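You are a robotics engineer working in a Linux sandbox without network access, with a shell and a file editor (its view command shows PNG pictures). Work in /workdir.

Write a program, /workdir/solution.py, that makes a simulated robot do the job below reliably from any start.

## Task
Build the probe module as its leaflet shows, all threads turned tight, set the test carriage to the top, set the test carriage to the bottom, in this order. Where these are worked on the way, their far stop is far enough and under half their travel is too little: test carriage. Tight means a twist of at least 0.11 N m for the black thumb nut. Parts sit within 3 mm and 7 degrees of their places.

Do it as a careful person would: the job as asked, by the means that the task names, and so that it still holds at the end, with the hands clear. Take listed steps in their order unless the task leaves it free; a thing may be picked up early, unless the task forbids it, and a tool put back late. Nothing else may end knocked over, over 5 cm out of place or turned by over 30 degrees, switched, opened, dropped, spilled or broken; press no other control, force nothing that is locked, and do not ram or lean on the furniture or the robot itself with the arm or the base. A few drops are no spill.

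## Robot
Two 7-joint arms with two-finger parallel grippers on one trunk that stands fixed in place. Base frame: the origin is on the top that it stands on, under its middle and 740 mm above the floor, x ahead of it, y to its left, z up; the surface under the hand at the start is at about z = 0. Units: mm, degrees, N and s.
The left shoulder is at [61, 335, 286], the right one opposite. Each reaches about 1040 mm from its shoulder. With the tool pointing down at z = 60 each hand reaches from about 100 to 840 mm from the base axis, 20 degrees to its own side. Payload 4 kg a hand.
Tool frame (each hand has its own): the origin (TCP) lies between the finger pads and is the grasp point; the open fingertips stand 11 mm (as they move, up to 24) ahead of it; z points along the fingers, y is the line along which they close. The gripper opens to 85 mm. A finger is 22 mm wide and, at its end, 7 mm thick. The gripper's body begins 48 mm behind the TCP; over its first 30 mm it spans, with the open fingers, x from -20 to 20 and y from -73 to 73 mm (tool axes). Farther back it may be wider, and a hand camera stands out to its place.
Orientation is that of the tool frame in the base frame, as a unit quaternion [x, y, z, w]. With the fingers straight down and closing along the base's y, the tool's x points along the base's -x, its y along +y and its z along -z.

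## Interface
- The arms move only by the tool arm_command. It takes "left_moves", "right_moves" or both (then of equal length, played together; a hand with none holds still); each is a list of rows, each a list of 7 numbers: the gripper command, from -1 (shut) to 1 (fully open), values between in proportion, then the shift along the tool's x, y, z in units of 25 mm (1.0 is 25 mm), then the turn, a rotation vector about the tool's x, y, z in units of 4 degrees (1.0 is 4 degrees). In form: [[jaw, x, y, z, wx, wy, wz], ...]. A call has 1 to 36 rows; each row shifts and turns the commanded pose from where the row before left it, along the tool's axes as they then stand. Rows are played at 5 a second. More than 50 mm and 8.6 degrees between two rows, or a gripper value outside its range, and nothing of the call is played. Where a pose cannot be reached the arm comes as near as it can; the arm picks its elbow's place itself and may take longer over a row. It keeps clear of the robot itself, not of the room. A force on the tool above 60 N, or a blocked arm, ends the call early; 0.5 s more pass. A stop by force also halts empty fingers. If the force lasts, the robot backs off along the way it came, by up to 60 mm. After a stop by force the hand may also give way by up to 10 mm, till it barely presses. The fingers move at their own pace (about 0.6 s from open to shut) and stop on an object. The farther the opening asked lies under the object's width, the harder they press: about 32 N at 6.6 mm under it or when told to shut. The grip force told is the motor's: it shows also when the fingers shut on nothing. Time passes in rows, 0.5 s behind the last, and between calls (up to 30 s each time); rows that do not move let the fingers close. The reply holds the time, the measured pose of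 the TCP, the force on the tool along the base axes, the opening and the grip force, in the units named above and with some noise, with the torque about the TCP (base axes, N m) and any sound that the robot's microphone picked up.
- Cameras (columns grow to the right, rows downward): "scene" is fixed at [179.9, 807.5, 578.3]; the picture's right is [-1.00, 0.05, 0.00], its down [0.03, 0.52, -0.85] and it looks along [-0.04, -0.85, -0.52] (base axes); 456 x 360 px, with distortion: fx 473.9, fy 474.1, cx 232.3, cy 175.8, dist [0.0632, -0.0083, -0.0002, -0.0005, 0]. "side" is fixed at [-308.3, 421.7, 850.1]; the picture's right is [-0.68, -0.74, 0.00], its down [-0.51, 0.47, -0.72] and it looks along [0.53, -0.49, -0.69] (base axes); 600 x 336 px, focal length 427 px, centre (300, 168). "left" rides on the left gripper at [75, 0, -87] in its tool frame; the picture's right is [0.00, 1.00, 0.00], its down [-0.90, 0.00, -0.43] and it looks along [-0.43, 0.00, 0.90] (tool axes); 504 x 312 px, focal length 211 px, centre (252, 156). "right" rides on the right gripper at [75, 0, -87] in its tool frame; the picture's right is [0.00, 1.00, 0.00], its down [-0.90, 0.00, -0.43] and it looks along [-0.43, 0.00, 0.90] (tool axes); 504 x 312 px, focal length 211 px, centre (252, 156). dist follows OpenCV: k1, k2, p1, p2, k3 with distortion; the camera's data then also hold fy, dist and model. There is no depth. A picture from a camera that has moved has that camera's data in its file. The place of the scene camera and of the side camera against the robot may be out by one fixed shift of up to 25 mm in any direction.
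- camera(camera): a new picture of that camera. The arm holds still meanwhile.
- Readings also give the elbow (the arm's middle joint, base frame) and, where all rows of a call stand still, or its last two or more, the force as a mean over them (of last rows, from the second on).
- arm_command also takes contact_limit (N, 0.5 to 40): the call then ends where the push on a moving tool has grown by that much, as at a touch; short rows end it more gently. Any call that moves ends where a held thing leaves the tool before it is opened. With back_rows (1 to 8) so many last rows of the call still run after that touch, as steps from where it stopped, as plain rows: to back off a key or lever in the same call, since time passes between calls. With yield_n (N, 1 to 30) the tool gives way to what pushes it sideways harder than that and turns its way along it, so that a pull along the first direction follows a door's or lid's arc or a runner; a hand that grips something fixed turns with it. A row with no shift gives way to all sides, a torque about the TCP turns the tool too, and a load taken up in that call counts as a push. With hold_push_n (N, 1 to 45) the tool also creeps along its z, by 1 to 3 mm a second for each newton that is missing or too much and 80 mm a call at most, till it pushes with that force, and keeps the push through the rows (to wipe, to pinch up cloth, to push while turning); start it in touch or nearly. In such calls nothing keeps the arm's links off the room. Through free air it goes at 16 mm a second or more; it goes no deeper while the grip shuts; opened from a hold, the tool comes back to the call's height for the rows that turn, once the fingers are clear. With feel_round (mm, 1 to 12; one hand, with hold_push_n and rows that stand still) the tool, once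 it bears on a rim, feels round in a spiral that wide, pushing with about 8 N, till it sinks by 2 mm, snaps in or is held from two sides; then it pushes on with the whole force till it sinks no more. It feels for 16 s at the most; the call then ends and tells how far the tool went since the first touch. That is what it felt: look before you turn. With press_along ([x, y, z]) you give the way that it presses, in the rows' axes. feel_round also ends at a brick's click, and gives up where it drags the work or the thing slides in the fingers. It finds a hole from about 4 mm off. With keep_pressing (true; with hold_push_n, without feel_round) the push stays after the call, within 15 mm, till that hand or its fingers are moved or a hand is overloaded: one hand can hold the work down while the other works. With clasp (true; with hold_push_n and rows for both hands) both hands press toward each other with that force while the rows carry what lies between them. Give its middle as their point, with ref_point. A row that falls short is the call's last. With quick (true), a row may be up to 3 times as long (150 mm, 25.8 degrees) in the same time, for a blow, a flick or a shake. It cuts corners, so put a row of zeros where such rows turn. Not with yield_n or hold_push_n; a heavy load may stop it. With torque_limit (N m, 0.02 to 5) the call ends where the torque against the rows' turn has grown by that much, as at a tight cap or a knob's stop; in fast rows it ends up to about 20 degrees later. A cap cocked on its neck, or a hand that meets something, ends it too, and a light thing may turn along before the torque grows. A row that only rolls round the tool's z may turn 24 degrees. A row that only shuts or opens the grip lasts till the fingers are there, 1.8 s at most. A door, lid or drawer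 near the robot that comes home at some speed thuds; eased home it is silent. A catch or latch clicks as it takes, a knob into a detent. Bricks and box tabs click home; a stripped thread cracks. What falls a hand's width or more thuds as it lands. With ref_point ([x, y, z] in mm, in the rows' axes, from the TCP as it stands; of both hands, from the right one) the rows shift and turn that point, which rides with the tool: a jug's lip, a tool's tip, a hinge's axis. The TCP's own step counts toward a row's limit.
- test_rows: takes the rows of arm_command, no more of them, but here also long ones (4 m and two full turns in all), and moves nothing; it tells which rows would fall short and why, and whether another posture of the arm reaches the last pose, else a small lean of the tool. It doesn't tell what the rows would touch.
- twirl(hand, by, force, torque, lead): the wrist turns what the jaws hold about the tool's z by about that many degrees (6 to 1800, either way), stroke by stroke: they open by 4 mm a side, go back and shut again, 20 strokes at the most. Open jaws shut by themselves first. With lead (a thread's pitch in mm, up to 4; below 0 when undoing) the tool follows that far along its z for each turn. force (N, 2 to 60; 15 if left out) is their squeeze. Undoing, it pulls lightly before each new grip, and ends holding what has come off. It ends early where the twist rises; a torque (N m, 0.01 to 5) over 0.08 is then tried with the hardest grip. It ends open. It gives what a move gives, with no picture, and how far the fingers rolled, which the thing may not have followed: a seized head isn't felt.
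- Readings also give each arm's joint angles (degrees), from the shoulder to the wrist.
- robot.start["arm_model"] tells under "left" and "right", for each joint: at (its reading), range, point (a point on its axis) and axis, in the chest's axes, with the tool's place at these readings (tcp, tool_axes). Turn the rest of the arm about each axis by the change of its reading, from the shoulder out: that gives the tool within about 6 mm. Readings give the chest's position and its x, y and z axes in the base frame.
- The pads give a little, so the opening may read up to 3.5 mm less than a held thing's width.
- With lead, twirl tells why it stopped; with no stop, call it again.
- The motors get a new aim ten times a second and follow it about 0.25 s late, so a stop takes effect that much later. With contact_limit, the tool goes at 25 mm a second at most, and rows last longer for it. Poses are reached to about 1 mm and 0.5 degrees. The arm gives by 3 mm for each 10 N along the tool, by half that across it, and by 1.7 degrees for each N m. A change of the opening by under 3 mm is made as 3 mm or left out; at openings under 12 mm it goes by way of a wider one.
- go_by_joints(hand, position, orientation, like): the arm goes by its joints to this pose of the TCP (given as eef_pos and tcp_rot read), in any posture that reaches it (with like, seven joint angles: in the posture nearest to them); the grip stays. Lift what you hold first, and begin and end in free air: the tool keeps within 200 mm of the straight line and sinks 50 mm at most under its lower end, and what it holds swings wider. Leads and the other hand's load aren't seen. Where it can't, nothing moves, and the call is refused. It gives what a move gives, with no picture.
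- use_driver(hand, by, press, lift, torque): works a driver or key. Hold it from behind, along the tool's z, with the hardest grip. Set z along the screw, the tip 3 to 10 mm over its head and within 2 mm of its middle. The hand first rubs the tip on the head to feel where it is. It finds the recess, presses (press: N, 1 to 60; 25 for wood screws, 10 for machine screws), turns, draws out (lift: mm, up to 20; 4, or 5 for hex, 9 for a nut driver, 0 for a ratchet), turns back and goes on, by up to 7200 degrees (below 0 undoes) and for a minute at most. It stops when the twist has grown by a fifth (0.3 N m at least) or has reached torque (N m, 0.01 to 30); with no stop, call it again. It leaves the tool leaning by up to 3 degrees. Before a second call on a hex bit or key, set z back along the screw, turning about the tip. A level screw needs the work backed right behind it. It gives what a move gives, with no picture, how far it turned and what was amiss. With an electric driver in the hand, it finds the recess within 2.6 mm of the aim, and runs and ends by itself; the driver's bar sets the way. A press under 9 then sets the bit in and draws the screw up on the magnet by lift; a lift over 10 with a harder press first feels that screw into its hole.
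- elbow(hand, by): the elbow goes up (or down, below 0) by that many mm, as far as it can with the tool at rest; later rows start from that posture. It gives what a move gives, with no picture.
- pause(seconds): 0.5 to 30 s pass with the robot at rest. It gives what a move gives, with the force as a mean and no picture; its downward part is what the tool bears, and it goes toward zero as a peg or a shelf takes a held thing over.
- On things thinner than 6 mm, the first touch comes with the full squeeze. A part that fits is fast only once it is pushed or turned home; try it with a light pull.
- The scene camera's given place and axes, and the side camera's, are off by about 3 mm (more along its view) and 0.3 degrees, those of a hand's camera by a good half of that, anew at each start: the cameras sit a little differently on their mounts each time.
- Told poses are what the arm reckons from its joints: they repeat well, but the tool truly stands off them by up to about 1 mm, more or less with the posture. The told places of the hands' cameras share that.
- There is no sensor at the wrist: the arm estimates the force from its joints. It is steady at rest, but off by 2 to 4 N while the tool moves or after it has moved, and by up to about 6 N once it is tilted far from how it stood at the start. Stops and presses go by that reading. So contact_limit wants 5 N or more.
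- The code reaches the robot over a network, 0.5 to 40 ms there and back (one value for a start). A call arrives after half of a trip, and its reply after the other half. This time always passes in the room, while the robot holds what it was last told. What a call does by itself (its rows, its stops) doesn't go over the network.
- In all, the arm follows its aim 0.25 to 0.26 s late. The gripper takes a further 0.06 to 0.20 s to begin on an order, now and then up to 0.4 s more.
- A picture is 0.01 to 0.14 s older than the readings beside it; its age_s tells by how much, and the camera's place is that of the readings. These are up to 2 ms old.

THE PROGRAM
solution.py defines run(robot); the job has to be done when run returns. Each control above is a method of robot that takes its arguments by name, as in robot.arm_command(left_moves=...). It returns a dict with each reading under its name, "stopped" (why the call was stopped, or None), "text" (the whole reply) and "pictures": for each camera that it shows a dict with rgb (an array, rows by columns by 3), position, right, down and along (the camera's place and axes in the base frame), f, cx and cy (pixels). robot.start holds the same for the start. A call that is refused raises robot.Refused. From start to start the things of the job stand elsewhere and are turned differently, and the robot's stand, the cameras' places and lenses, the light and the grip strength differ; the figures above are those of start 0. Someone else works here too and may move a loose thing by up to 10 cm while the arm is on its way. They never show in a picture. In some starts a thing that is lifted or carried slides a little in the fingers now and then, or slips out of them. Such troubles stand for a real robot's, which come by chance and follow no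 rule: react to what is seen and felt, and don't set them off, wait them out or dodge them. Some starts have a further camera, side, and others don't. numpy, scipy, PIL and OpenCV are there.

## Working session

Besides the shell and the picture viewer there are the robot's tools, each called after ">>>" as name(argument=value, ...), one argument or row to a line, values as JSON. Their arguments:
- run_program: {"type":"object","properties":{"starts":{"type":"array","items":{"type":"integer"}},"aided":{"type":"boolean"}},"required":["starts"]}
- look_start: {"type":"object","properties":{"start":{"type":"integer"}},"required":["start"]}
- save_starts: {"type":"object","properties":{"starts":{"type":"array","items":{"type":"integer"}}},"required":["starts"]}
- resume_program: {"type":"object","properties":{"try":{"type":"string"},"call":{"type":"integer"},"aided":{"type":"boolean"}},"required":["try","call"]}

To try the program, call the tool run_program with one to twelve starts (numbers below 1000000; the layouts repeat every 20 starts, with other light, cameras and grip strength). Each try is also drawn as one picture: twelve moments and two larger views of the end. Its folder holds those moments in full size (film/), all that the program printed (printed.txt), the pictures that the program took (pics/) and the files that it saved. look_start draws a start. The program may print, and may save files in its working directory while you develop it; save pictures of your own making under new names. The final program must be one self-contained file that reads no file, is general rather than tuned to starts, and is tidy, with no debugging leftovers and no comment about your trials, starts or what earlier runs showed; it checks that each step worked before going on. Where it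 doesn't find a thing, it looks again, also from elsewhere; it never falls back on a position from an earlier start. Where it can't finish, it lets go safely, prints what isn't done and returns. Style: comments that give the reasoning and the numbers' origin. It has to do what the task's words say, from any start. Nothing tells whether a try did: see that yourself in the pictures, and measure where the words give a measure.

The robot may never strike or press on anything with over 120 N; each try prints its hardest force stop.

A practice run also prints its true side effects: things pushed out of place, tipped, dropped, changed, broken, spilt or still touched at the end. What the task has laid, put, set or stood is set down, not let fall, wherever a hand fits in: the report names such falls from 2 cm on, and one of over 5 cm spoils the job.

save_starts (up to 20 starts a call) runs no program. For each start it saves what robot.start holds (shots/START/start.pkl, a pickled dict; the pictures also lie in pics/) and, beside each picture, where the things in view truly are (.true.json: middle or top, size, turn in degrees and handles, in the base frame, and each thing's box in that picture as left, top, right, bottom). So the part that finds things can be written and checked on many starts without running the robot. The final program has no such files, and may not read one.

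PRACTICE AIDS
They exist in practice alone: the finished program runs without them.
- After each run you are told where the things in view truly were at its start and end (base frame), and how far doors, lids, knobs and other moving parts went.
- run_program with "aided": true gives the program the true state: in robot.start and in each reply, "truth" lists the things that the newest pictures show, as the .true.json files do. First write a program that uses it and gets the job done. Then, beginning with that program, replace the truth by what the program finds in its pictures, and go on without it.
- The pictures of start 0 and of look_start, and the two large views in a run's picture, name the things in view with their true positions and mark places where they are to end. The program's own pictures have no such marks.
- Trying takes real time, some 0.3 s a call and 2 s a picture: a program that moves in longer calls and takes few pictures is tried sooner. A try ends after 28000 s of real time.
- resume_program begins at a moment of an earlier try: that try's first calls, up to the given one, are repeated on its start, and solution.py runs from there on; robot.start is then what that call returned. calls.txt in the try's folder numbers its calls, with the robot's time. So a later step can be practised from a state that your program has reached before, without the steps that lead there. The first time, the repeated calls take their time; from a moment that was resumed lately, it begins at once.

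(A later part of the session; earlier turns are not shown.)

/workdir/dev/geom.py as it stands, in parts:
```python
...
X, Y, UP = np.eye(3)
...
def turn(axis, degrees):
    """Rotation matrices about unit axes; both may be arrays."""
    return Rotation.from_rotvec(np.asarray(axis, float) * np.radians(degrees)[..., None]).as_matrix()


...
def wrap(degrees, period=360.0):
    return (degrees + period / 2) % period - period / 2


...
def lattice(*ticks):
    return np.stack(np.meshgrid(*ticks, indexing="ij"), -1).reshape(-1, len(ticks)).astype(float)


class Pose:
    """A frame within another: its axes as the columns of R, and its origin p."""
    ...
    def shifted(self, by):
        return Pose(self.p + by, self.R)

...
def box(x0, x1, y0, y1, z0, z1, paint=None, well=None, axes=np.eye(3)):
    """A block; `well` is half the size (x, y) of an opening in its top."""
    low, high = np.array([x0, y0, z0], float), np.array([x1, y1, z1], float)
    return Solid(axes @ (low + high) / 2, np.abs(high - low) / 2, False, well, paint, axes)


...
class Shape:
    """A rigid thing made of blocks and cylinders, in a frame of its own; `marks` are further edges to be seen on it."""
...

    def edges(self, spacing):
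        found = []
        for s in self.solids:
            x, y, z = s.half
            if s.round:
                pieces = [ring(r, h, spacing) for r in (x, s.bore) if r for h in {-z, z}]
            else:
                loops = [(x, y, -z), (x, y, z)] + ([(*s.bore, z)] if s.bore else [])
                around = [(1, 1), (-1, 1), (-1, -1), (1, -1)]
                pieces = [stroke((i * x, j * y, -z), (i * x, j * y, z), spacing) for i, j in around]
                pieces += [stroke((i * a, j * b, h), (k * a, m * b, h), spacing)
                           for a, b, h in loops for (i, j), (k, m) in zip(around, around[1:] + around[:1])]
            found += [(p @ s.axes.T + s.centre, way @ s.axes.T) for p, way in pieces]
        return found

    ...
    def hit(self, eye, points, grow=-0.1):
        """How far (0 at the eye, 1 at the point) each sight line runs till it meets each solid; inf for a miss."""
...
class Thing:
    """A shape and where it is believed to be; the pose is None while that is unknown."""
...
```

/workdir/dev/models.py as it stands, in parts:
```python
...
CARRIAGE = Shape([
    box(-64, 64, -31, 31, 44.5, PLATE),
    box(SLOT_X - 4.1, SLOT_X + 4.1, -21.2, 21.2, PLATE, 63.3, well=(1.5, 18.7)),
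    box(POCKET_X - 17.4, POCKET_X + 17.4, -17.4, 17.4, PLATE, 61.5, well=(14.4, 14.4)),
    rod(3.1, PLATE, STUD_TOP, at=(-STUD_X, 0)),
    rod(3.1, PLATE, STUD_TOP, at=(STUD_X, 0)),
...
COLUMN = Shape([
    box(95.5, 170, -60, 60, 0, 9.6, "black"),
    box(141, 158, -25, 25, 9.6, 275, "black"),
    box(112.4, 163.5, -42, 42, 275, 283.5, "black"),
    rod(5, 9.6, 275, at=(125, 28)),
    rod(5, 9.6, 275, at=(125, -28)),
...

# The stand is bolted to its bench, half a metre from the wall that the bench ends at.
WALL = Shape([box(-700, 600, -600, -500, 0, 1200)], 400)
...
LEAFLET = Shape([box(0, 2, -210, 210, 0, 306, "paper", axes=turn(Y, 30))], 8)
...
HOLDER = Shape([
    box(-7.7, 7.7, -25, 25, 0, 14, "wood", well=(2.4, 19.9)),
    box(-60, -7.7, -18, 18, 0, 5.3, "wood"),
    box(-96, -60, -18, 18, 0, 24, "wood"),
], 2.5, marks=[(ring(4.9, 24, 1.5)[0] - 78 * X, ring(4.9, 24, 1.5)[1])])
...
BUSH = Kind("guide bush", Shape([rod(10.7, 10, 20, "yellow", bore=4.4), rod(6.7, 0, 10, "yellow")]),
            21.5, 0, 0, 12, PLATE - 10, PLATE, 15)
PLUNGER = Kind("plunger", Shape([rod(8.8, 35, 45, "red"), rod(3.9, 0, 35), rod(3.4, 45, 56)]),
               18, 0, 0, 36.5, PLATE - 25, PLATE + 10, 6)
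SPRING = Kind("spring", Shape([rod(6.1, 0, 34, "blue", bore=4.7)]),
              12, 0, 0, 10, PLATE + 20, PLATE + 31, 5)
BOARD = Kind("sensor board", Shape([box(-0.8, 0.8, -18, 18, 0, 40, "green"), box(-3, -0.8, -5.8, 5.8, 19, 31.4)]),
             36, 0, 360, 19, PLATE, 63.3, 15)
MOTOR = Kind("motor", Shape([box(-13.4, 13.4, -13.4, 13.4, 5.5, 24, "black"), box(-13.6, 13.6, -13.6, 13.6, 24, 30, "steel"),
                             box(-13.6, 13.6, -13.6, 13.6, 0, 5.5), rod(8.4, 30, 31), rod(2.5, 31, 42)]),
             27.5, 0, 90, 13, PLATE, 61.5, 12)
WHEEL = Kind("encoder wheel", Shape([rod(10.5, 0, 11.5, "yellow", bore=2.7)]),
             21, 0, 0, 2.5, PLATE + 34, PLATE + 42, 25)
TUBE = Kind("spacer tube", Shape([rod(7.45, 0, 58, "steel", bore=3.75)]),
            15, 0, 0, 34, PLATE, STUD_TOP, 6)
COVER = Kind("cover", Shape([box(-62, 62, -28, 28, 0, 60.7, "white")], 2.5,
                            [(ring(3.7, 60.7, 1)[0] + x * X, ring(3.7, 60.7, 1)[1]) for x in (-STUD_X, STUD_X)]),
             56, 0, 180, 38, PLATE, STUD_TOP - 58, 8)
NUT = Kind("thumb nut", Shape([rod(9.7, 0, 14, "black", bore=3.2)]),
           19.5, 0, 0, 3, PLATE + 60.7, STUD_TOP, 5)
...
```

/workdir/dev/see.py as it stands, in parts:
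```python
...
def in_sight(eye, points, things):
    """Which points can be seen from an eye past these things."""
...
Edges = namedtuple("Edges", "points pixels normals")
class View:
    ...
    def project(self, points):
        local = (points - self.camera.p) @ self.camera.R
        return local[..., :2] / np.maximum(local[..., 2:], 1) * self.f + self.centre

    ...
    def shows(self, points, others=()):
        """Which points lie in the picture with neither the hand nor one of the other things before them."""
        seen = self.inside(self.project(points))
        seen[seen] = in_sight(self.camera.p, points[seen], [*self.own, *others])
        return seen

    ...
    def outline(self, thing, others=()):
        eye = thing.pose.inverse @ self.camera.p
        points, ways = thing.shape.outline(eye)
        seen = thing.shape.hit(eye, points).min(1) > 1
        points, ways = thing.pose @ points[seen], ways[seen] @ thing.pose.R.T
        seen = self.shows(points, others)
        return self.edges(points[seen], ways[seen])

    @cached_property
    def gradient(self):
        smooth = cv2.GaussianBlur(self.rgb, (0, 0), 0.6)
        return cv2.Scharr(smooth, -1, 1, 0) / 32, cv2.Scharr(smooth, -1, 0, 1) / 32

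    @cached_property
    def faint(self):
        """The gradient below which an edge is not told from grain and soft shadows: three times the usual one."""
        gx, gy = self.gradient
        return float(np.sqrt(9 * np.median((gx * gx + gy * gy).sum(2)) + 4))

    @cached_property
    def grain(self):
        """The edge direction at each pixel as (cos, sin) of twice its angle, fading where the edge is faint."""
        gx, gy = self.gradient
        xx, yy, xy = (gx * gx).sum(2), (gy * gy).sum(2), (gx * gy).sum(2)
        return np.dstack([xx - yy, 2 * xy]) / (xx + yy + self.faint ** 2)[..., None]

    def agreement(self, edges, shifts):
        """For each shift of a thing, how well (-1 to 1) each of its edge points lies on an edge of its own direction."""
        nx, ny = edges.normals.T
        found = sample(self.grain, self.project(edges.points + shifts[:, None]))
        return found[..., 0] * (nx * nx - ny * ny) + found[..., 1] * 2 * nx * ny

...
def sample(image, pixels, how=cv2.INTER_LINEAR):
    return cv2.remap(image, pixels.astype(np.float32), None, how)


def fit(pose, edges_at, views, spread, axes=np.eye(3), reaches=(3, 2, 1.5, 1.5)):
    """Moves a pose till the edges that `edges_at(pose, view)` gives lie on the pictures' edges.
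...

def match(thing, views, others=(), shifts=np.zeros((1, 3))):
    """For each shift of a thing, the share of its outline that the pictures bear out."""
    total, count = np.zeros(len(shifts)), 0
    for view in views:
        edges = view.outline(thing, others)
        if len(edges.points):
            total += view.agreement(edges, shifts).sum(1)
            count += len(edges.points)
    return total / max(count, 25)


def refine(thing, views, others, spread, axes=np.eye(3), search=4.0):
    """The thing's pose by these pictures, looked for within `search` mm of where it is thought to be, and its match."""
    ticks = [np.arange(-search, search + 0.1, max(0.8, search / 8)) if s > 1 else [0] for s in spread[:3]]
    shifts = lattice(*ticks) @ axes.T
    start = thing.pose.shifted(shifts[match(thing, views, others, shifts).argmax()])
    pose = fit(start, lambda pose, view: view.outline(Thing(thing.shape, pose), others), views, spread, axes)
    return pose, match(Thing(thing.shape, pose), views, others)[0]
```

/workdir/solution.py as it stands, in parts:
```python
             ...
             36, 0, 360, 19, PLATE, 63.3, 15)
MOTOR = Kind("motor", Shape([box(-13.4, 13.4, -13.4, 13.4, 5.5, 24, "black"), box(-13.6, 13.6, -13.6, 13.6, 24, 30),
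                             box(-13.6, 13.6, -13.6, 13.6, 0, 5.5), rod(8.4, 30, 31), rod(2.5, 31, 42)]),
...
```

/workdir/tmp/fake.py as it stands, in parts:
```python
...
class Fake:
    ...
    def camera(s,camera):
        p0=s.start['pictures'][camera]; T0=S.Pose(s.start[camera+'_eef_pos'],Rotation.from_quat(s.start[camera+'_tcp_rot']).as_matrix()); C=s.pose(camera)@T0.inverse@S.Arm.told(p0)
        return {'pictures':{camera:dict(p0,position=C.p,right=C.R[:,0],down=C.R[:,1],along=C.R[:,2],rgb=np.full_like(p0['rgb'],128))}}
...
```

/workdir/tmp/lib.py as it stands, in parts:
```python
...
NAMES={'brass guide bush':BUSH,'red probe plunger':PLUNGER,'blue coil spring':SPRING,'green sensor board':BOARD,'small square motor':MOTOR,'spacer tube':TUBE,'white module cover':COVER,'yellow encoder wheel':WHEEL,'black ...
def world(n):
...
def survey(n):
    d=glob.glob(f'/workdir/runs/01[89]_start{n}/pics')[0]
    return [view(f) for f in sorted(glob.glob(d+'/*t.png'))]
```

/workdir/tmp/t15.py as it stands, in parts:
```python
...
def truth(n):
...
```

View /workdir/tmp/a.png

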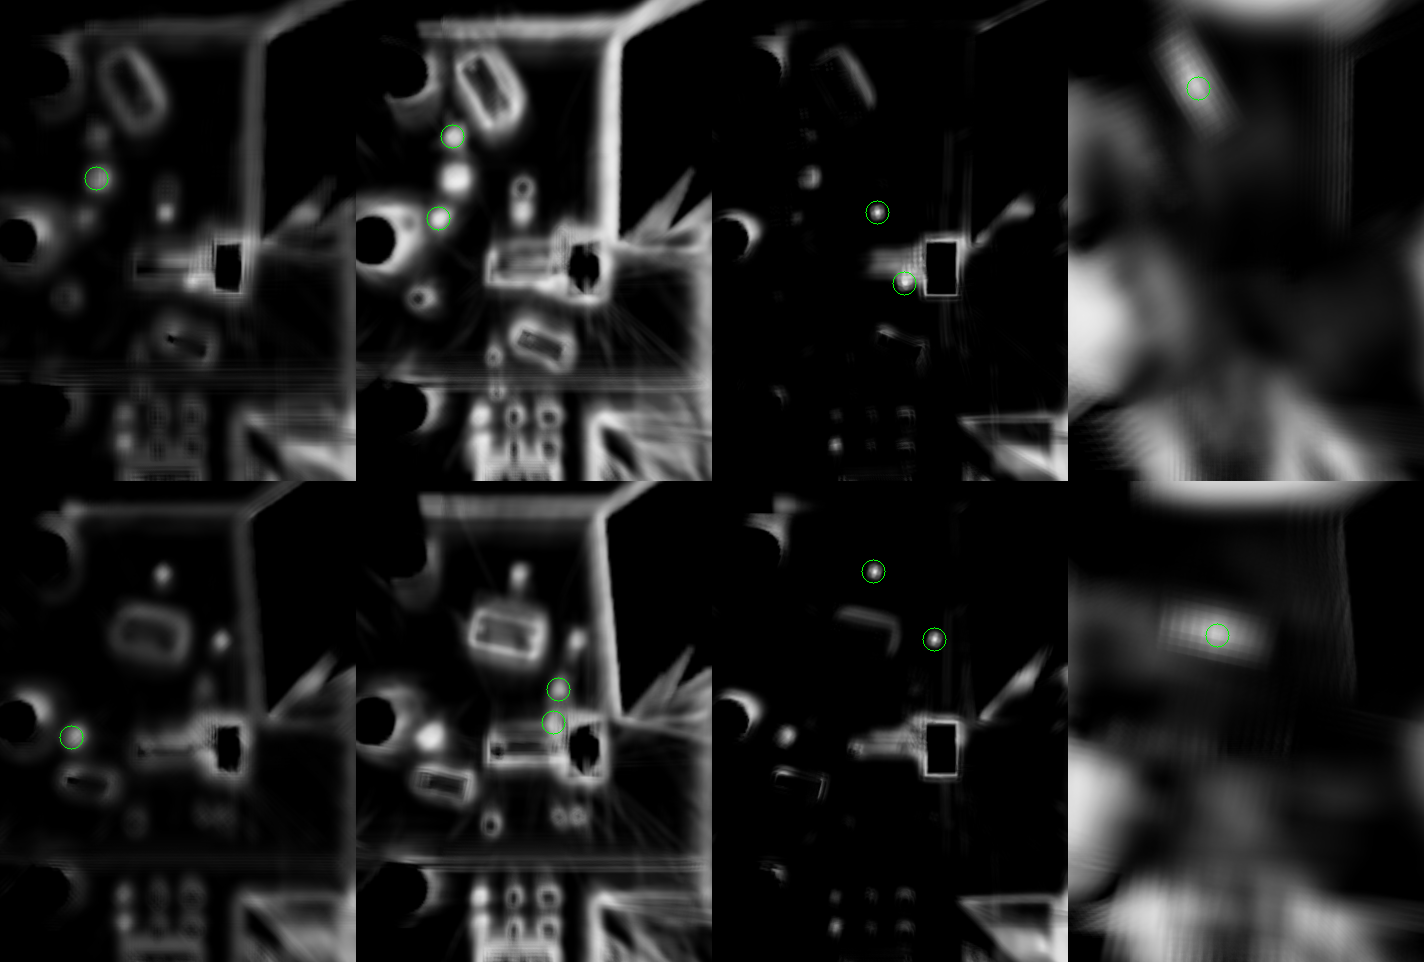

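```bash
cd /workdir; python - <<'E'
s=open('dev/models.py').read()
s=s.replace('24, 30, "steel"),','24, 30),')
open('dev/models.py','w').write(s)
E
cat > dev/find.py <<'E'


# ----------------------------------------------------------------------------- finding things

# Hue and its leeway in degrees, and the saturation from which it counts; both are taken against the bench's grey.
HUES = {"red": (4, 14, 0.25), "wood": (31, 8, 0.2), "yellow": (39, 9, 0.3), "green": (85, 45, 0.1),
        "blue": (-138, 25, 0.1), "paper": (27, 35, 0.045)}


def ramp(value, none, full):
    return np.clip((value - none) / (full - none), 0, 1)


class Cues:
    """A view read for paints and for level edges, leaving out the pixels that show a known thing."""

    def __init__(self, view, things, floor=0.0):
        self.view = view
        rays = view.rays[1::3, 1::3].reshape(-1, 3)
        spots = view.camera.p + rays * (floor + 8 - view.camera.p[2]) / np.minimum(rays[:, 2:], -0.1)
        bare = (rays[:, 2] < -0.1) & in_sight(view.camera.p, spots, view.own + things)
        self.bare = cv2.resize(bare.reshape(-1, view.size[0] // 3).astype(np.float32), view.size.tolist())
        grey = np.median(view.rgb[self.bare >= self.bare.max() / 2], axis=0)
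        r, g, b = cv2.split(cv2.GaussianBlur(view.rgb, (0, 0), 0.8) / grey)
        self.light, warm, leafy = (r + g + b) / 3, r - (g + b) / 2, 0.866 * (g - b)
        self.hue = np.degrees(np.arctan2(leafy, warm))
        self.saturation = np.hypot(warm, leafy) / (self.light + 0.15)
        self.layers = {}

    def likeness(self, cue):
        """How much each pixel looks like a paint (0 to 1), or like a level edge with that heading (-1 to 1)."""
        if cue in HUES:
            hue, leeway, least = HUES[cue]
            return ramp(np.abs(wrap(self.hue - hue)), 1.5 * leeway, leeway / 2) * ramp(self.saturation, 0.6 * least, 1.3 * least)
        if cue in GREYS:
            return ramp(self.saturation, 0.25, 0.12) * ramp(self.light, *GREYS[cue])
        return self.view.level_grain @ np.float32([np.cos(np.radians(2 * cue)), np.sin(np.radians(2 * cue))])

    def layer(self, cue):
        """The likeness where the bench is bare, and that mask, as one picture."""
        if cue not in self.layers:
            self.layers[cue] = np.dstack([self.likeness(cue) * self.bare, self.bare]).astype(np.float32)
        return self.layers[cue]


GREYS = {"black": (0.68, 0.45), "steel": (0.3, 0.55), "white": (1.0, 1.15)}


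def votes(cues, probes, step, size):
    """How well some probes (a point and its cue) are borne out when shifted to each cell of a level grid."""
    total = np.zeros((size[1], size[0], 2), np.float32)
    for picture in cues:
        view = picture.view
        lens = np.array([[view.f, 0, view.centre[0]], [0, view.f, view.centre[1]], [0, 0, 1]]) @ view.camera.R.T
        for point, cue in probes:
            homography = lens @ np.column_stack([step * X, step * Y, point - view.camera.p])
            total += cv2.warpPerspective(picture.layer(cue), homography, size, flags=cv2.WARP_INVERSE_MAP | cv2.INTER_LINEAR)
    return total[..., 0] / (total[..., 1] + 0.4 * len(probes))


def top_edges(shape, pose):
    """Probes for some two dozen points on the level edges that show from above, with headings in steps of 22.5 degrees."""
    eye = pose.inverse @ (pose.p + 2000 * UP)
    points, ways = shape.outline(eye)
    ways, height = ways @ pose.R.T, (pose @ points)[:, 2]
    keep = (shape.hit(eye, points, -0.5).min(1) > 1) & (np.abs(ways[:, 2]) < 0.5) & (height > 0.4 * height.max())
    headings = np.round(np.degrees(np.arctan2(ways[:, 1], ways[:, 0])) / 22.5) % 8 * 22.5
    return list(zip(pose @ points[keep], headings[keep]))[::keep.sum() // 24 + 1]


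def guesses(cues, shape, rest, period, area, count):
    """The poses within an area (two corners) at which a shape that rests like this stands out most."""
    step = 2.5 if shape.radius < 40 else min(shape.radius / 10, 15)
    size = tuple(int(n) for n in (area[1] - area[0]) / step + 1)
    poses = [Pose([*area[0], 0], turn(UP, yaw)) @ rest for yaw in np.arange(0, period or 1, 15.0)]
    scores = []
    for pose in poses:
        score = votes(cues, [(pose @ point, paint) for point, paint in shape.patches], step, size)
        if step < 3:
            score = np.sqrt(score * np.maximum(votes(cues, top_edges(shape, pose), step, size), 0))
        scores.append(score)
    scores = np.array(scores)
    best = scores.max(0)
    best = cv2.GaussianBlur(best, (0, 0), 0.6) - 0.8 * cv2.GaussianBlur(best, (0, 0), 5)
    rows, columns = np.nonzero((best == cv2.dilate(best, np.ones((9, 9)))) & (best > 0.08))
    order = np.argsort(-best[rows, columns])[:count]
    return [(poses[scores[:, j, i].argmax()].shifted([step * i, step * j, 0]), best[j, i]) for j, i in zip(rows[order], columns[order])]
E
python - <<'E'
s=open('/workdir/dev/see.py').read()
s=s.replace('''    def agreement(self''','''    @cached_property
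    def rays(self):
        """The sight line of each pixel, in the base frame."""
        pixels = (np.dstack(np.meshgrid(*map(np.arange, self.size))) - self.centre) / self.f
        return (pixels @ self.camera.R[:, :2].T + self.camera.z).astype(np.float32)

    @cached_property
    def level_grain(self):
        """The same for the heading that each pixel's edge has in the room if it is a level one."""
        across = np.arctan2(self.grain[..., 1], self.grain[..., 0]) / 2
        along = np.dstack([-np.sin(across), np.cos(across)]) @ self.camera.R[:, :2].T
        level = along * self.rays[..., 2:] - self.rays * along[..., 2:]
        twice = 2 * np.arctan2(level[..., 1], level[..., 0])
        return (np.dstack([np.cos(twice), np.sin(twice)]) * np.linalg.norm(self.grain, axis=2, keepdims=True)).astype(np.float32)

    def agreement(self''')
open('/workdir/dev/see.py','w').write(s)
E
cd tmp; export OMP_NUM_THREADS=1 OPENBLAS_NUM_THREADS=1; cat > t20.py <<'E'
from lib import *
cv2.setNumThreads(1)
AREA=np.array([[-30,-480],[680,480.]])
for n in map(int,sys.argv[1:]):
    W=world(n); V=survey(n)
    C=[Cues(v,W['fixed']) for v in V]; line=''; t1=time.time()
    for K in NAMES.values():
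        if K is BOARD: continue
        g=guesses(C,K.shape,Pose(),K.period,AREA,30); o=[]
        for q in W['parts']:
            if q.kind is K:
                d=[np.linalg.norm((p.p-q.pose.p)[:2]) for p,s in g] or [999]; i=int(np.argmin(d)); o.append(f'#{i} d{d[i]:.0f} {g[i][1]:.2f}' if d[i]<15 else 'MISS')
        line+=f' | {K.name.split()[-1][:5]} '+', '.join(o)
    print(n,line,round(time.time()-t1,1),flush=True)
E
python t20.py 0 1 2 3 4 5 6 7 8 9 > o1 & python t20.py 10 11 12 13 14 15 16 17 18 19 > o2; wait; cat o1 o2
```

```text
0  | bush #0 d2 0.61 | plung #0 d1 0.50 | sprin #0 d1 0.44 | motor #7 d2 0.18 | tube #0 d0 0.62, #1 d1 0.54 | cover #0 d8 0.39 | wheel #0 d0 0.64 | nut #1 d2 0.53, #0 d1 0.62 14.1
1  | bush #0 d1 0.66 | plung #4 d5 0.10 | sprin #0 d2 0.44 | motor #4 d5 0.19 | tube #0 d4 0.57, #1 d0 0.49 | cover #1 d1 0.37 | wheel #1 d3 0.56 | nut #0 d3 0.58, #1 d3 0.54 12.9
2  | bush #0 d2 0.63 | plung #0 d1 0.45 | sprin #0 d1 0.44 | motor #23 d9 0.12 | tube #1 d4 0.53, #0 d1 0.58 | cover #0 d8 0.39 | wheel #0 d2 0.57 | nut #1 d2 0.53, #0 d1 0.54 11.8
3  | bush #0 d1 0.62 | plung #0 d3 0.43 | sprin #0 d2 0.42 | motor #9 d4 0.16 | tube #1 d3 0.49, #0 d2 0.55 | cover #0 d2 0.37 | wheel #0 d2 0.59 | nut #1 d4 0.51, #0 d1 0.54 13.7
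4  | bush #0 d3 0.63 | plung #0 d2 0.40 | sprin #0 d2 0.46 | motor #9 d3 0.17 | tube #0 d0 0.57, #1 d2 0.56 | cover #3 d4 0.33 | wheel #0 d1 0.64 | nut #1 d2 0.56, #0 d0 0.59 14.1
5  | bush #0 d1 0.57 | plung #0 d1 0.44 | sprin #0 d2 0.40 | motor #2 d2 0.21 | tube #0 d2 0.52, #1 d2 0.48 | cover #0 d8 0.37 | wheel #5 d4 0.20 | nut #0 d2 0.56, #1 d2 0.56 13.4
6  | bush #0 d3 0.61 | plung #0 d2 0.49 | sprin #0 d2 0.53 | motor #7 d4 0.19 | tube #1 d3 0.51, #0 d3 0.57 | cover #0 d6 0.42 | wheel #0 d1 0.60 | nut #0 d2 0.61, #1 d1 0.59 13.9
7  | bush #0 d1 0.62 | plung #0 d0 0.41 | sprin #0 d0 0.51 | motor #7 d2 0.19 | tube #1 d0 0.50, #0 d1 0.63 | cover #0 d7 0.37 | wheel #0 d3 0.58 | nut #1 d0 0.64, #0 d1 0.65 13.9
8  | bush #0 d1 0.62 | plung #0 d2 0.43 | sprin #0 d2 0.44 | motor #6 d3 0.16 | tube #1 d0 0.49, #0 d1 0.59 | cover #0 d9 0.40 | wheel #0 d1 0.58 | nut #1 d2 0.56, #0 d2 0.57 13.6
9  | bush #0 d1 0.62 | plung #0 d1 0.44 | sprin #0 d3 0.41 | motor #3 d2 0.19 | tube #0 d2 0.60, #1 d1 0.59 | cover #0 d2 0.41 | wheel #0 d0 0.61 | nut #0 d2 0.59, #1 d1 0.54 13.7
10  | bush #0 d2 0.62 | plung #0 d2 0.47 | sprin #0 d2 0.47 | motor #8 d2 0.17 | tube #1 d2 0.53, #0 d2 0.63 | cover #0 d10 0.34 | wheel #0 d1 0.62 | nut #0 d0 0.63, #1 d0 0.57 14.1
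11  | bush #0 d1 0.66 | plung #0 d2 0.48 | sprin #0 d1 0.43 | motor #7 d2 0.16 | tube #0 d2 0.60, #1 d2 0.54 | cover #0 d12 0.36 | wheel #1 d3 0.54 | nut #1 d0 0.57, #0 d1 0.59 12.5
12  | bush #0 d1 0.63 | plung #0 d1 0.43 | sprin #0 d2 0.41 | motor #21 d5 0.14 | tube #0 d3 0.57, #3 d3 0.43 | cover #0 d6 0.36 | wheel #1 d2 0.58 | nut #1 d9 0.48, #0 d0 0.51 11.5
13  | bush #0 d0 0.63 | plung #0 d2 0.46 | sprin #1 d8 0.20 | motor #7 d2 0.16 | tube #1 d2 0.54, #0 d1 0.55 | cover #0 d9 0.41 | wheel #0 d2 0.56 | nut #0 d2 0.55, #1 d2 0.55 13.6
14  | bush #0 d2 0.63 | plung #0 d1 0.44 | sprin #0 d2 0.41 | motor #11 d2 0.13 | tube #5 d0 0.42, #0 d1 0.49 | cover #2 d13 0.36 | wheel #1 d1 0.53 | nut #1 d2 0.54, #0 d2 0.55 14.1
15  | bush #0 d1 0.59 | plung #0 d2 0.41 | sprin #0 d0 0.44 | motor #8 d6 0.15 | tube #0 d0 0.55, #2 d1 0.48 | cover #0 d12 0.39 | wheel #0 d0 0.62 | nut #1 d2 0.58, #0 d0 0.60 13.6
16  | bush #0 d1 0.51 | plung #0 d0 0.52 | sprin #0 d2 0.32 | motor #4 d2 0.21 | tube #1 d1 0.48, #0 d0 0.57 | cover #0 d4 0.37 | wheel #0 d2 0.49 | nut #0 d1 0.58, #1 d1 0.57 13.7
17  | bush #0 d1 0.62 | plung #0 d1 0.37 | sprin #0 d2 0.43 | motor #8 d2 0.16 | tube #1 d2 0.48, #0 d2 0.55 | cover #2 d8 0.36 | wheel #13 d9 0.09 | nut #0 d1 0.58, #1 d1 0.54 13.5
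18  | bush #0 d2 0.62 | plung #0 d2 0.48 | sprin #0 d1 0.41 | motor #14 d5 0.15 | tube #1 d0 0.51, #0 d1 0.57 | cover #0 d6 0.39 | wheel #0 d2 0.60 | nut #1 d2 0.57, #0 d0 0.59 13.5
19  | bush #1 d4 0.45 | plung #0 d2 0.44 | sprin #0 d2 0.40 | motor #9 d4 0.18 | tube #1 d3 0.51, #0 d2 0.52 | cover #0 d5 0.34 | wheel #0 d1 0.59 | nut #1 d1 0.55, #0 d2 0.57 13.8
```

```bash
cd /workdir; python - <<'E'
s=open('dev/models.py').read()
s=s.replace('box(-13.6, 13.6, -13.6, 13.6, 24, 30),','box(-13.6, 13.6, -13.6, 13.6, 24, 30, "steel"),')
s=s.replace('''# The stand is bolted''','''STAND = Shape(CARRIAGE.solids + COLUMN.solids, 4)

# The stand is bolted''')
open('dev/models.py','w').write(s)
s=open('dev/geom.py').read()
a=s.index('    @cached_property\n    def patches'); b=s.index('    def edges(self, spacing)')
s=s[:a]+'''    @cached_property
    def kernels(self):
        """A few points within each painted solid."""
        points = []
        for s in self.solids:
            if s.paint:
                counts = np.clip(np.round(np.sqrt(s.half / 2)), 1, 6)
                points.append(s.centre + lattice(*[(2 * np.arange(n) + 1) / n - 1 for n in counts]) * s.half @ s.axes.T)
        return np.vstack(points)

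    def paints(self, eye):
        """Those of these points at which an eye sees a paint, each with that paint."""
        first = [self.solids[i].paint for i in self.hit(eye, self.kernels).argmin(1)]
        return [(point, paint) for point, paint in zip(self.kernels, first) if paint]

'''+s[b:]
open('dev/geom.py','w').write(s)
s=open('dev/see.py').read()
a=s.index('def match(')
s=s[:a]+'''def match(thing, views, others=(), shifts=np.zeros((1, 3))):
    """For each shift of a thing, the share of its outline that the pictures bear out; a mere glimpse counts for less."""
    total, count = np.zeros(len(shifts)), 0
    for view in views:
        edges = view.outline(thing, others)
        n = len(edges.points)
        if n:
            every = n // 60 + 1 if len(shifts) > 1 else 1
            total += n * view.agreement(Edges(*(column[::every] for column in edges)), shifts).mean(1)
            count += n
    return total / max(count, 50)


def refine(thing, views, others, spread, axes=np.eye(3), search=4.0, swing=0.0):
    """The thing's pose by these pictures, looked for within `search` mm and `swing` degrees of its present one."""
    step = max(0.8, search / 6)
    shifts = lattice(*[np.arange(-search, search + 0.1, step) if s > 1 else [0] for s in spread[:3]]) @ axes.T
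    turns = int(np.radians(swing) * thing.shape.radius / step / 1.5)
    tries = []
    for yaw in np.arange(-turns, turns + 1) * swing / max(turns, 1):
        turned = turn(axes[:, 2], yaw) @ thing.pose.R
        pose = Pose(thing.middle - turned @ thing.shape.middle, turned)
        scores = match(Thing(thing.shape, pose), views, others, shifts)
        tries.append((scores.max(), pose.shifted(shifts[scores.argmax()])))
    start = max(tries, key=lambda t: t[0])[1]
    return fit(start, lambda pose, view: view.outline(Thing(thing.shape, pose), others), views, spread, axes)
'''
open('dev/see.py','w').write(s)
s=open('dev/find.py').read()
s=s.replace('''GREYS = {"black": (0.68, 0.45), "steel": (0.3, 0.55), "white": (1.0, 1.15)}


''','')
s=s.replace('''"paper": (27, 35, 0.045)}
''','''"paper": (27, 35, 0.045)}
# The lightness, against the bench's, at which a grey begins to count, and at which it counts in full.
GREYS = {"black": (0.68, 0.45), "steel": (0.3, 0.55), "white": (1.0, 1.15)}
''')
a=s.index('def top_edges(')
s=s[:a]+'''def probes_from_above(shape, pose):
    """The paints that show from above, and two dozen points on the upper level edges with their rough headings."""
    eye = pose.inverse @ (pose.p + 2000 * UP)
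    points, ways = shape.outline(eye)
    ways, height = ways @ pose.R.T, (pose @ points)[:, 2] - (pose @ shape.skin)[:, 2].min()
    keep = (shape.hit(eye, points, -0.5).min(1) > 1) & (np.abs(ways[:, 2]) < 0.5) & (height > 0.4 * height.max())
    headings = np.round(np.degrees(np.arctan2(ways[:, 1], ways[:, 0])) / 22.5) % 8 * 22.5
    edges = list(zip(pose @ points[keep], headings[keep]))[::keep.sum() // 24 + 1]
    return [(pose @ point, paint) for point, paint in shape.paints(eye)], edges


def grid_step(shape):
    return 2.5 if shape.radius < 40 else min(shape.radius / 10, 15)


def guesses(cues, shape, rest, period, area, count):
    """The poses within an area (two corners) at which a shape that rests like this stands out most."""
    step = grid_step(shape)
    size = tuple(int(n) for n in (area[1] - area[0]) / step + 1)
    poses = [Pose([*area[0], 0], turn(UP, yaw)) @ rest for yaw in np.arange(0, period or 1, 15.0)]
    scores = []
    for pose in poses:
        paints, edges = probes_from_above(shape, pose)
        score = votes(cues, paints, step, size)
        # Edges are about 3 mm wide in the pictures; a coarser grid would step over them.
        scores.append(np.sqrt(score * np.maximum(votes(cues, edges, step, size), 0)) if step < 3 else score)
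    scores = np.array(scores)
    best = scores.max(0)
    best = cv2.GaussianBlur(best, (0, 0), 0.6) - 0.8 * cv2.GaussianBlur(best, (0, 0), 5)
    rows, columns = np.nonzero((best == cv2.dilate(best, np.ones((9, 9)))) & (best > 0.08))
    order = np.argsort(-best[rows, columns])[:count]
    return [poses[scores[:, j, i].argmax()].shifted([step * i, step * j, 0]) for j, i in zip(rows[order], columns[order])]


def paint_share(thing, cues, others):
    """How far the thing has its own paints, where they show."""
    found = []
    for picture in cues:
        view = picture.view
        for point, paint in thing.shape.paints(thing.pose.inverse @ view.camera.p):
            found.append((picture, thing.pose @ point, paint))
    return found


def appraise(thing, cues, others, search, swing):
    """Fits a thing on the bench to the pictures that show most of it; gives how well edges and paints bear it out."""
    shown = [len(c.view.outline(thing, others).points) / np.linalg.norm(c.view.camera.p - thing.middle) for c in cues]
    cues = [cues[i] for i in np.argsort(shown)[::-1][:6] if shown[i]]
    views = [picture.view for picture in cues]
    tipping = 0.01 if thing.pose.tilt < 1 else 4
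    thing.pose = refine(thing, views, others, [4, 4, 0.7, tipping, tipping, 5 if swing else 0.01], search=search, swing=swing)
    painted = []
    for picture in cues:
        for paint, points in groups(thing, picture.view, others):
            painted += list(sample(picture.likeness(paint), picture.view.project(points)[None])[0])
    return match(thing, views, others)[0], np.sum(painted) / max(len(painted), 1)
'''
a=s.index('def paint_share('); b=s.index('def appraise(')
s=s[:a]+'''def groups(thing, view, others):
    found = thing.shape.paints(thing.pose.inverse @ view.camera.p)
    for paint in {paint for _, paint in found}:
        points = thing.pose @ [point for point, its in found if its == paint]
        points = points[view.shows(points, others)]
        if len(points):
            yield paint, points


'''+s[b:]
s=s.replace('''    def likeness(self, cue):
''','''    @lru_cache(64)
    def likeness(self, cue):
''')
open('dev/find.py','w').write(s)
E
cd tmp; export OMP_NUM_THREADS=1 OPENBLAS_NUM_THREADS=1; cat > t22.py <<'E'
from lib import *
cv2.setNumThreads(1)
AREA=np.array([[-30,-480],[680,480.]])
def best(C,shape,period,area,count,others):
    out=[]
    for p in guesses(C,shape,Pose(),period,area,count):
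        t=Thing(shape,p); s=appraise(t,C,others,2*grid_step(shape),12 if period else 0); out.append((t,s))
    return out
f=lambda o,P,per=360:[((t.pose.p-P.p)[:2].round().astype(int).tolist(),round(wrap(t.pose.yaw-P.yaw,per)),round(float(s[0]),2),round(float(s[1]),2)) for t,s in o]
for n in map(int,sys.argv[1:]):
    W=world(n); V=survey(n); K=W['fixed'][2:3]+W['fixed'][5:]; t0=time.time()
    C=[Cues(v,K) for v in V]; print(n,'stand',f(best(C,STAND,360,np.array([[50,-300],[600,300.]]),1,K),W['S']),round(time.time()-t0,1)); t0=time.time()
    K=K+W['fixed'][:2]; C=[Cues(v,K) for v in V]; print('  leaf',f(best(C,LEAFLET,360,np.array([[300,-500],[750,750.]]),4,K),W['leaflet']),round(time.time()-t0,1)); t0=time.time()
    K=K+W['fixed'][3:4]; C=[Cues(v,K) for v in V]; print('  holder',f(best(C,HOLDER,360,AREA,3,K),W['holder']),round(time.time()-t0,1)); t0=time.time()
    P=[p for p in W['parts'] if p.kind is COVER][0].pose
    print('  cover',f(best(C,COVER.shape,180,AREA,4,K),P,180),round(time.time()-t0,1),flush=True)
E
python t22.py 0 1 2 3 4 > o1 & python t22.py 10 11 12 13 14 > o2; wait; cat o1 o2
```

```text
0 stand [([0, 0], 0, 0.56, 0.97)] 2.6
  leaf [([1, 0], 0, 0.89, 0.88), ([22, 765], 167, 0.33, 0.71), ([136, 156], -133, 0.07, 0.73), ([133, 27], -157, 0.07, 0.83)] 2.0
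  holder [([-83, -33], 179, 0.27, 0.83), ([-1, 1], 0, 0.58, 0.87), ([-103, 41], 91, 0.32, 0.41)] 5.2
  cover [([0, 1], 0, 0.83, 0.83), ([232, -169], -62, 0.14, 0.91), ([137, -174], -60, 0.12, 0.98), ([289, 724], -23, 0.2, 0.86)] 3.5
1 stand [([0, 1], 0, 0.57, 0.96)] 2.7
  leaf [([0, 1], -1, 0.81, 0.93), ([211, 195], -93, 0.16, 0.86), ([88, 702], 175, 0.24, 0.51), ([207, -248], 86, 0.16, 0.93)] 1.9
  holder [([1, 1], 0, 0.52, 0.89), ([-78, -40], 177, 0.22, 0.82), ([-106, 30], 90, 0.22, 0.42)] 4.9
  cover [([68, -403], 54, 0.2, 0.9), ([1, 1], 0, 0.74, 0.8), ([-166, 487], -47, 0.1, 0.98), ([169, 490], 88, 0.2, 0.78)] 3.6
2 stand [([-1, 0], 0, 0.54, 0.99)] 2.8
  leaf [([-1, 0], 0, 0.82, 0.81), ([66, 727], 177, 0.1, 0.57), ([224, 79], -117, 0.13, 0.78), ([161, 674], 131, 0.21, 0.67)] 2.0
  holder [([-1, 0], 0, 0.49, 0.85), ([-96, 34], 178, 0.17, 0.8), ([-128, 83], 150, 0.11, 0.54)] 5.3
  cover [([-2, 0], 0, 0.78, 0.85), ([452, 273], 26, 0.1, 0.91), ([192, -240], 27, 0.17, 0.65), ([-92, 668], 23, 0.21, 0.86)] 3.2
3 stand [([0, 0], 0, 0.53, 0.97)] 2.6
  leaf [([-1, 1], 0, 0.9, 0.87), ([75, 798], -180, 0.19, 0.89), ([189, 136], -116, 0.19, 0.93), ([167, -11], -126, 0.12, 0.88)] 1.9
  holder [([-1, 0], 0, 0.37, 0.82), ([-91, 52], -180, 0.2, 0.64), ([-40, -33], -38, 0.13, 0.59)] 5.2
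  cover [([-1, -1], 0, 0.75, 0.81), ([286, 614], 45, 0.15, 0.8), ([-45, 659], 89, 0.11, 0.85), ([-82, 624], -1, 0.07, 0.9)] 3.4
4 stand [([0, 1], 0, 0.56, 0.98)] 2.4
  leaf [([0, -8], 0, 0.72, 0.92), ([203, 167], -104, 0.22, 0.8), ([204, 61], -104, 0.16, 0.92), ([14, 771], 168, 0.27, 0.61)] 1.7
  holder [([-1, 1], 1, 0.56, 0.84), ([-89, 20], -174, 0.22, 0.78), ([-57, 96], 91, 0.2, 0.45)] 4.7
  cover [([72, -435], -32, 0.17, 0.79), ([42, -438], -28, 0.19, 0.84), ([-80, -443], -32, 0.16, 0.91), ([-1, 0], 0, 0.78, 0.76)] 3.4
10 stand [([1, 0], 0, 0.56, 0.96)] 2.6
  leaf [([1, -1], 0, 0.93, 0.92), ([65, 720], 172, 0.22, 0.64), ([187, 152], -114, 0.16, 0.92), ([176, 252], -78, 0.18, 0.91)] 1.9
  holder [([1, 0], 1, 0.57, 0.85), ([-95, 14], 179, 0.24, 0.77), ([-88, -67], -91, 0.23, 0.56)] 5.3
  cover [([1, 0], 0, 0.75, 0.74), ([441, 566], 63, 0.23, 0.87), ([260, -332], 25, 0.14, 0.89), ([360, -332], 35, 0.17, 0.85)] 3.6
11 stand [([0, 0], 0, 0.51, 0.97)] 2.7
  leaf [([-1, -3], 1, 0.68, 0.95), ([59, 734], 179, 0.35, 0.58), ([141, -255], 61, 0.07, 0.94), ([211, 42], -136, 0.07, 0.89)] 2.1
  holder [([1, 0], 0, 0.55, 0.83), ([-88, 4], -178, 0.18, 0.77), ([-152, 26], 168, 0.12, 0.42)] 4.7
  cover [([0, -1], 0, 0.78, 0.76), ([-167, -677], 61, 0.18, 0.78), ([110, 222], -83, 0.2, 0.79), ([-228, 229], -33, 0.15, 0.89)] 3.5
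12 stand [([0, 1], 0, 0.51, 0.97)] 2.7
  leaf [([1, 0], 0, 0.82, 0.9), ([75, 653], 177, 0.2, 0.59), ([185, 148], -85, 0.09, 0.91), ([150, 54], -148, 0.07, 0.83)] 2.0
  holder [([0, 0], 0, 0.51, 0.85), ([-90, 40], -179, 0.2, 0.76), ([-138, 70], 174, 0.2, 0.48)] 5.3
  cover [([0, 1], 0, 0.69, 0.81), ([-15, -631], 58, 0.13, 0.75), ([390, 255], -63, 0.16, 0.81), ([2, 209], 42, 0.05, 0.9)] 3.2
13 stand [([0, 1], 0, 0.52, 0.97)] 2.5
  leaf [([0, -2], 0, 0.69, 0.88), ([96, 750], -170, 0.23, 0.89), ([105, 151], -98, 0.03, 0.66), ([0, 739], 10, 0.89, 0.71)] 1.9
  holder [([-95, -32], -179, 0.24, 0.77), ([0, 1], 0, 0.56, 0.83), ([22, -71], -76, 0.06, 0.55)] 5.2
  cover [([-1, 0], 0, 0.75, 0.9), ([-141, 677], -28, 0.21, 0.88), ([72, 683], -13, 0.17, 0.81), ([184, 637], -54, 0.11, 0.82)] 3.6
14 stand [([0, 0], 0, 0.51, 0.97)] 2.4
  leaf [([3, 1], 0, 0.82, 0.93), ([70, 778], 178, 0.25, 0.88), ([6, -110], 0, 0.58, 0.81), ([185, 134], -116, 0.13, 0.95)] 1.7
  holder [([0, 2], 0, 0.56, 0.85), ([-98, 22], 178, 0.24, 0.7), ([0, -87], -73, 0.07, 0.25)] 4.6
  cover [([224, -329], -37, 0.17, 0.99), ([276, -329], -33, 0.16, 0.97), ([0, 1], -1, 0.66, 0.78), ([390, 575], 4, 0.18, 0.86)] 3.3
```

```bash
cd /workdir; python - <<'E'
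s=open('dev/find.py').read()
s=s.replace("def guesses(cues, shape, rest, period, area, count):","def guesses(cues, shape, rest, yaws, area, count):")
s=s.replace("for yaw in np.arange(0, period or 1, 15.0)]","for yaw in yaws]")
s=s.replace("min(shape.radius / 10, 15)","min(shape.radius / 8, 15)")
open('dev/find.py','w').write(s)
E
cd tmp; export OMP_NUM_THREADS=1 OPENBLAS_NUM_THREADS=1; cat > t23.py <<'E'
from lib import *
cv2.setNumThreads(1)
AREA=np.array([[-30,-480],[680,480.]]); R=[]
for n in map(int,sys.argv[2:]):
    W=world(n); V=survey(n); K=W['fixed']; t0=time.time(); T=truth(n)
    C=[Cues(v,K) for v in V]; o=[]
    for p in guesses(C,LEAFLET,Pose(),np.arange(-45,46.,15),np.array([[300,-500],[750,750.]]),3):
        t=Thing(LEAFLET,p); s=appraise(t,C,K,30,12); o.append((t.pose.p[:2].round().tolist(),round(t.pose.yaw),round(float(s[0]),2)))
        if s[0]>.5: K=K+[t]
    print(n,o,flush=True)
    K=K+[p for p in W['parts'] if p.kind is COVER]; C=[Cues(v,K) for v in V]
    for k in (BUSH,PLUNGER,SPRING,MOTOR,WHEEL,TUBE,NUT):
        for r,p in enumerate(guesses(C,k.shape,Pose(),np.arange(0,k.period or 1,15.),AREA,8)):
            t=Thing(k.shape,p); m,c=appraise(t,C,K,5,12 if k.period else 0)
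            d=[np.linalg.norm((t.middle-x['centre'])[:2]) for x in T]; i=int(np.argmin(d)); name=T[i]['name'] if d[i]<14 else '-'
            R.append((n,k.name,r,m,c,NAMES.get(name) is k,name,d[i],t.pose.p))
pickle.dump(R,open(sys.argv[1],'wb'))
E
python t23.py r1.pkl 0 1 2 3 4 5 6 7 8 9 > o1 & python t23.py r2.pkl 10 11 12 13 14 15 16 17 18 19 > o2; wait; cat o1 o2; cat > t24.py <<'E'
import pickle,numpy as np
R=pickle.load(open('r1.pkl','rb'))+pickle.load(open('r2.pkl','rb'))
for k in dict.fromkeys(r[1] for r in R):
    T=sorted([r for r in R if r[1]==k and r[5]],key=lambda r:r[3]*(.5+r[4]/2)); F=sorted([r for r in R if r[1]==k and not r[5]],key=lambda r:-r[3]*(.5+r[4]/2))
    print(k,len(T),'median',np.median([r[3] for r in T]).round(2),np.median([r[4] for r in T]).round(2),'d',np.percentile([r[7] for r in T],[50,90]).round(1),'maxrank',max(r[2] for r in T))
    print('   low true',[f'{r[0]}:{r[3]:.2f}/{r[4]:.2f} d{r[7]:.0f}' for r in T[:6]])
    print('   top false',[f'{r[0]}:{r[3]:.2f}/{r[4]:.2f} {r[6].split()[-1] if r[6]!="-" else r[8][:2].round()}' for r in F[:9]])
E
python t24.py
```

```text
0 [([473.0, 572.0], -4, 0.61), ([512.0, 581.0], -13, -0.01), ([591.0, 699.0], -35, 0.27)]
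1 [([508.0, 563.0], -2, 0.59), ([678.0, 543.0], -49, 0.21), ([525.0, -203.0], -3, 0.73)]
2 [([525.0, 508.0], -33, 0.25), ([407.0, 520.0], 0, 0.91), ([410.0, -253.0], -6, 0.8)]
3 [([529.0, -267.0], 1, 0.87), ([506.0, 521.0], 0, 0.91), ([580.0, 589.0], -40, 0.04)]
4 [([525.0, -215.0], 0, 0.62), ([643.0, 519.0], -43, 0.24), ([523.0, 568.0], -6, 0.54)]
5 [([456.0, 569.0], -1, 0.69), ([577.0, 527.0], -42, 0.13), ([474.0, -211.0], -4, 0.57)]
6 [([582.0, 504.0], -35, 0.2), ([458.0, 521.0], 0, 0.8), ([580.0, 648.0], -33, 0.13)]
7 [([509.0, 570.0], -2, 0.66), ([586.0, 557.0], -23, 0.22), ([510.0, -176.0], -11, 0.3)]
8 [([509.0, 520.0], 0, 0.91), ([708.0, 524.0], -50, 0.1), ([581.0, 527.0], -20, 0.1)]
9 [([519.0, 572.0], -5, 0.59), ([650.0, 707.0], -33, 0.0), ([639.0, 538.0], -39, 0.17)]
10 [([506.0, 570.0], -2, 0.7), ([605.0, 688.0], -33, 0.11), ([643.0, 539.0], -43, 0.17)]
11 [([464.0, 570.0], -3, 0.65), ([585.0, 702.0], -33, 0.08), ([613.0, 543.0], -44, 0.16)]
12 [([510.0, 571.0], -1, 0.89), ([568.0, 565.0], -18, 0.36), ([649.0, 322.0], 53, 0.07)]
13 [([459.0, 520.0], 0, 0.89), ([594.0, 508.0], -38, 0.24), ([580.0, 647.0], -33, 0.2)]
14 [([529.0, 571.0], -8, 0.45), ([585.0, 655.0], -40, 0.11), ([540.0, -202.0], 1, 0.42)]
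15 [([508.0, 520.0], 0, 0.93), ([657.0, 501.0], -42, 0.27), ([626.0, 640.0], -35, 0.4)]
16 [([525.0, 572.0], -5, 0.55), ([647.0, 696.0], -37, 0.1), ([637.0, 541.0], -37, 0.21)]
17 [([508.0, 569.0], 0, 0.92), ([620.0, 693.0], -33, 0.28), ([660.0, 530.0], -45, 0.2)]
18 [([508.0, 570.0], 0, 0.9), ([654.0, 693.0], -38, 0.02), ([530.0, -178.0], -3, 0.73)]
19 [([519.0, 572.0], -4, 0.53), ([638.0, 541.0], -37, 0.12), ([530.0, -208.0], -3, 0.66)]
guide bush 20 median 0.75 0.98 d [1.4 1.9] maxrank 1
   low true ['19:0.55/0.94 d3', '16:0.57/0.92 d0', '12:0.69/0.98 d1', '17:0.69/0.99 d1', '3:0.70/0.99 d2', '5:0.73/0.99 d0']
   top false ['10:0.66/0.99 wheel', '6:0.61/0.99 wheel', '7:0.59/0.98 wheel', '4:0.57/0.96 wheel', '15:0.55/0.93 wheel', '13:0.52/0.97 wheel', '18:0.50/0.95 wheel', '0:0.50/0.93 wheel', '19:0.47/0.93 wheel']
plunger 20 median 0.46 0.96 d [1.  2.2] maxrank 4
   low true ['1:-0.00/0.16 d7', '17:0.31/0.95 d0', '7:0.40/1.00 d1', '5:0.42/0.92 d1', '12:0.47/0.79 d2', '3:0.43/0.97 d2']
   top false ['12:0.27/0.88 [334. 410.]', '4:0.25/0.99 [330. 410.]', '9:0.25/0.89 [333. 409.]', '13:0.19/0.94 [384. -50.]', '2:0.24/0.38 [332. -48.]', '6:0.17/0.84 [284. 362.]', '10:0.17/0.78 [335. 410.]', '0:0.15/0.86 [283. 405.]', '16:0.15/0.85 [330. 406.]']
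spring 21 median 0.57 0.99 d [1.5 2.2] maxrank 1
   low true ['13:0.45/0.99 d2', '16:0.48/0.90 d0', '13:0.46/0.99 d2', '19:0.49/0.95 d2', '2:0.50/0.97 d2', '5:0.52/1.00 d2']
   top false ['2:0.22/0.02 [181.  22.]', '6:0.17/0.03 [349. 366.]', '6:0.15/0.07 driver', '17:0.15/0.03 driver', '16:0.13/0.05 [399. 417.]', '8:0.08/0.25 [309.  25.]']
motor 16 median 0.48 0.98 d [1.  1.8] maxrank 5
   low true ['19:0.40/0.96 d1', '8:0.43/1.00 d2', '12:0.44/0.98 d2', '14:0.46/0.94 d1', '16:0.47/0.95 d1', '17:0.47/0.96 d1']
   top false ['15:0.66/0.00 [ 325. -298.]', '13:0.37/0.71 [471. 392.]', '15:0.63/0.00 [ 328. -368.]', '2:0.30/1.00 [ 434. -166.]', '17:0.32/0.79 [521. 373.]', '4:0.29/1.00 [ 540. -230.]', '8:0.33/0.73 [521. 386.]', '10:0.29/0.92 [ 549. -334.]', '4:0.27/1.00 [ 541. -153.]']
encoder wheel 20 median 0.69 0.99 d [1.3 2.4] maxrank 5
   low true ['17:0.14/0.32 d10', '5:0.46/0.40 d2', '14:0.64/0.94 d1', '19:0.66/0.97 d2', '2:0.66/0.99 d2', '8:0.68/0.99 d1']
   top false ['1:0.78/0.98 bush', '12:0.72/1.00 bush', '2:0.72/0.99 bush', '14:0.74/0.95 bush', '11:0.66/0.96 bush', '10:0.65/0.94 bush', '9:0.63/0.97 bush', '6:0.65/0.90 bush', '4:0.64/0.93 bush']
spacer tube 40 median 0.51 0.99 d [1.5 2.8] maxrank 3
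   low true ['17:0.33/0.99 d1', '3:0.34/0.99 d2', '12:0.37/1.00 d1', '14:0.38/0.99 d1', '14:0.38/0.99 d0', '5:0.39/0.99 d0']
   top false ['2:0.76/1.00 [ 174. -275.]', '1:0.61/1.00 [335. -45.]', '0:0.51/1.00 [ 278. -264.]', '9:0.45/1.00 [396. -49.]', '3:0.80/0.00 [ 223. -260.]', '4:0.79/0.00 [291. -41.]', '15:0.39/1.00 [262. 463.]', '19:0.75/0.00 [161.  77.]', '8:0.74/0.00 [ 262. -290.]']
thumb nut 40 median 0.71 0.94 d [1.3 2.4] maxrank 1
   low true ['12:0.42/0.97 d8', '12:0.60/0.84 d2', '5:0.64/0.96 d1', '17:0.67/0.88 d1', '14:0.71/0.80 d0', '5:0.66/0.96 d1']
   top false ['1:0.46/0.77 [ 20. -46.]', '1:0.45/0.66 [267. 410.]', '0:0.36/1.00 [456.   3.]', '6:0.41/0.71 [222.  69.]', '7:0.35/1.00 [506.   4.]', '14:0.34/1.00 [505. 108.]', '11:0.34/1.00 [456.   2.]', '3:0.34/1.00 [448.  55.]', '14:0.43/0.56 [264. 409.]']
```

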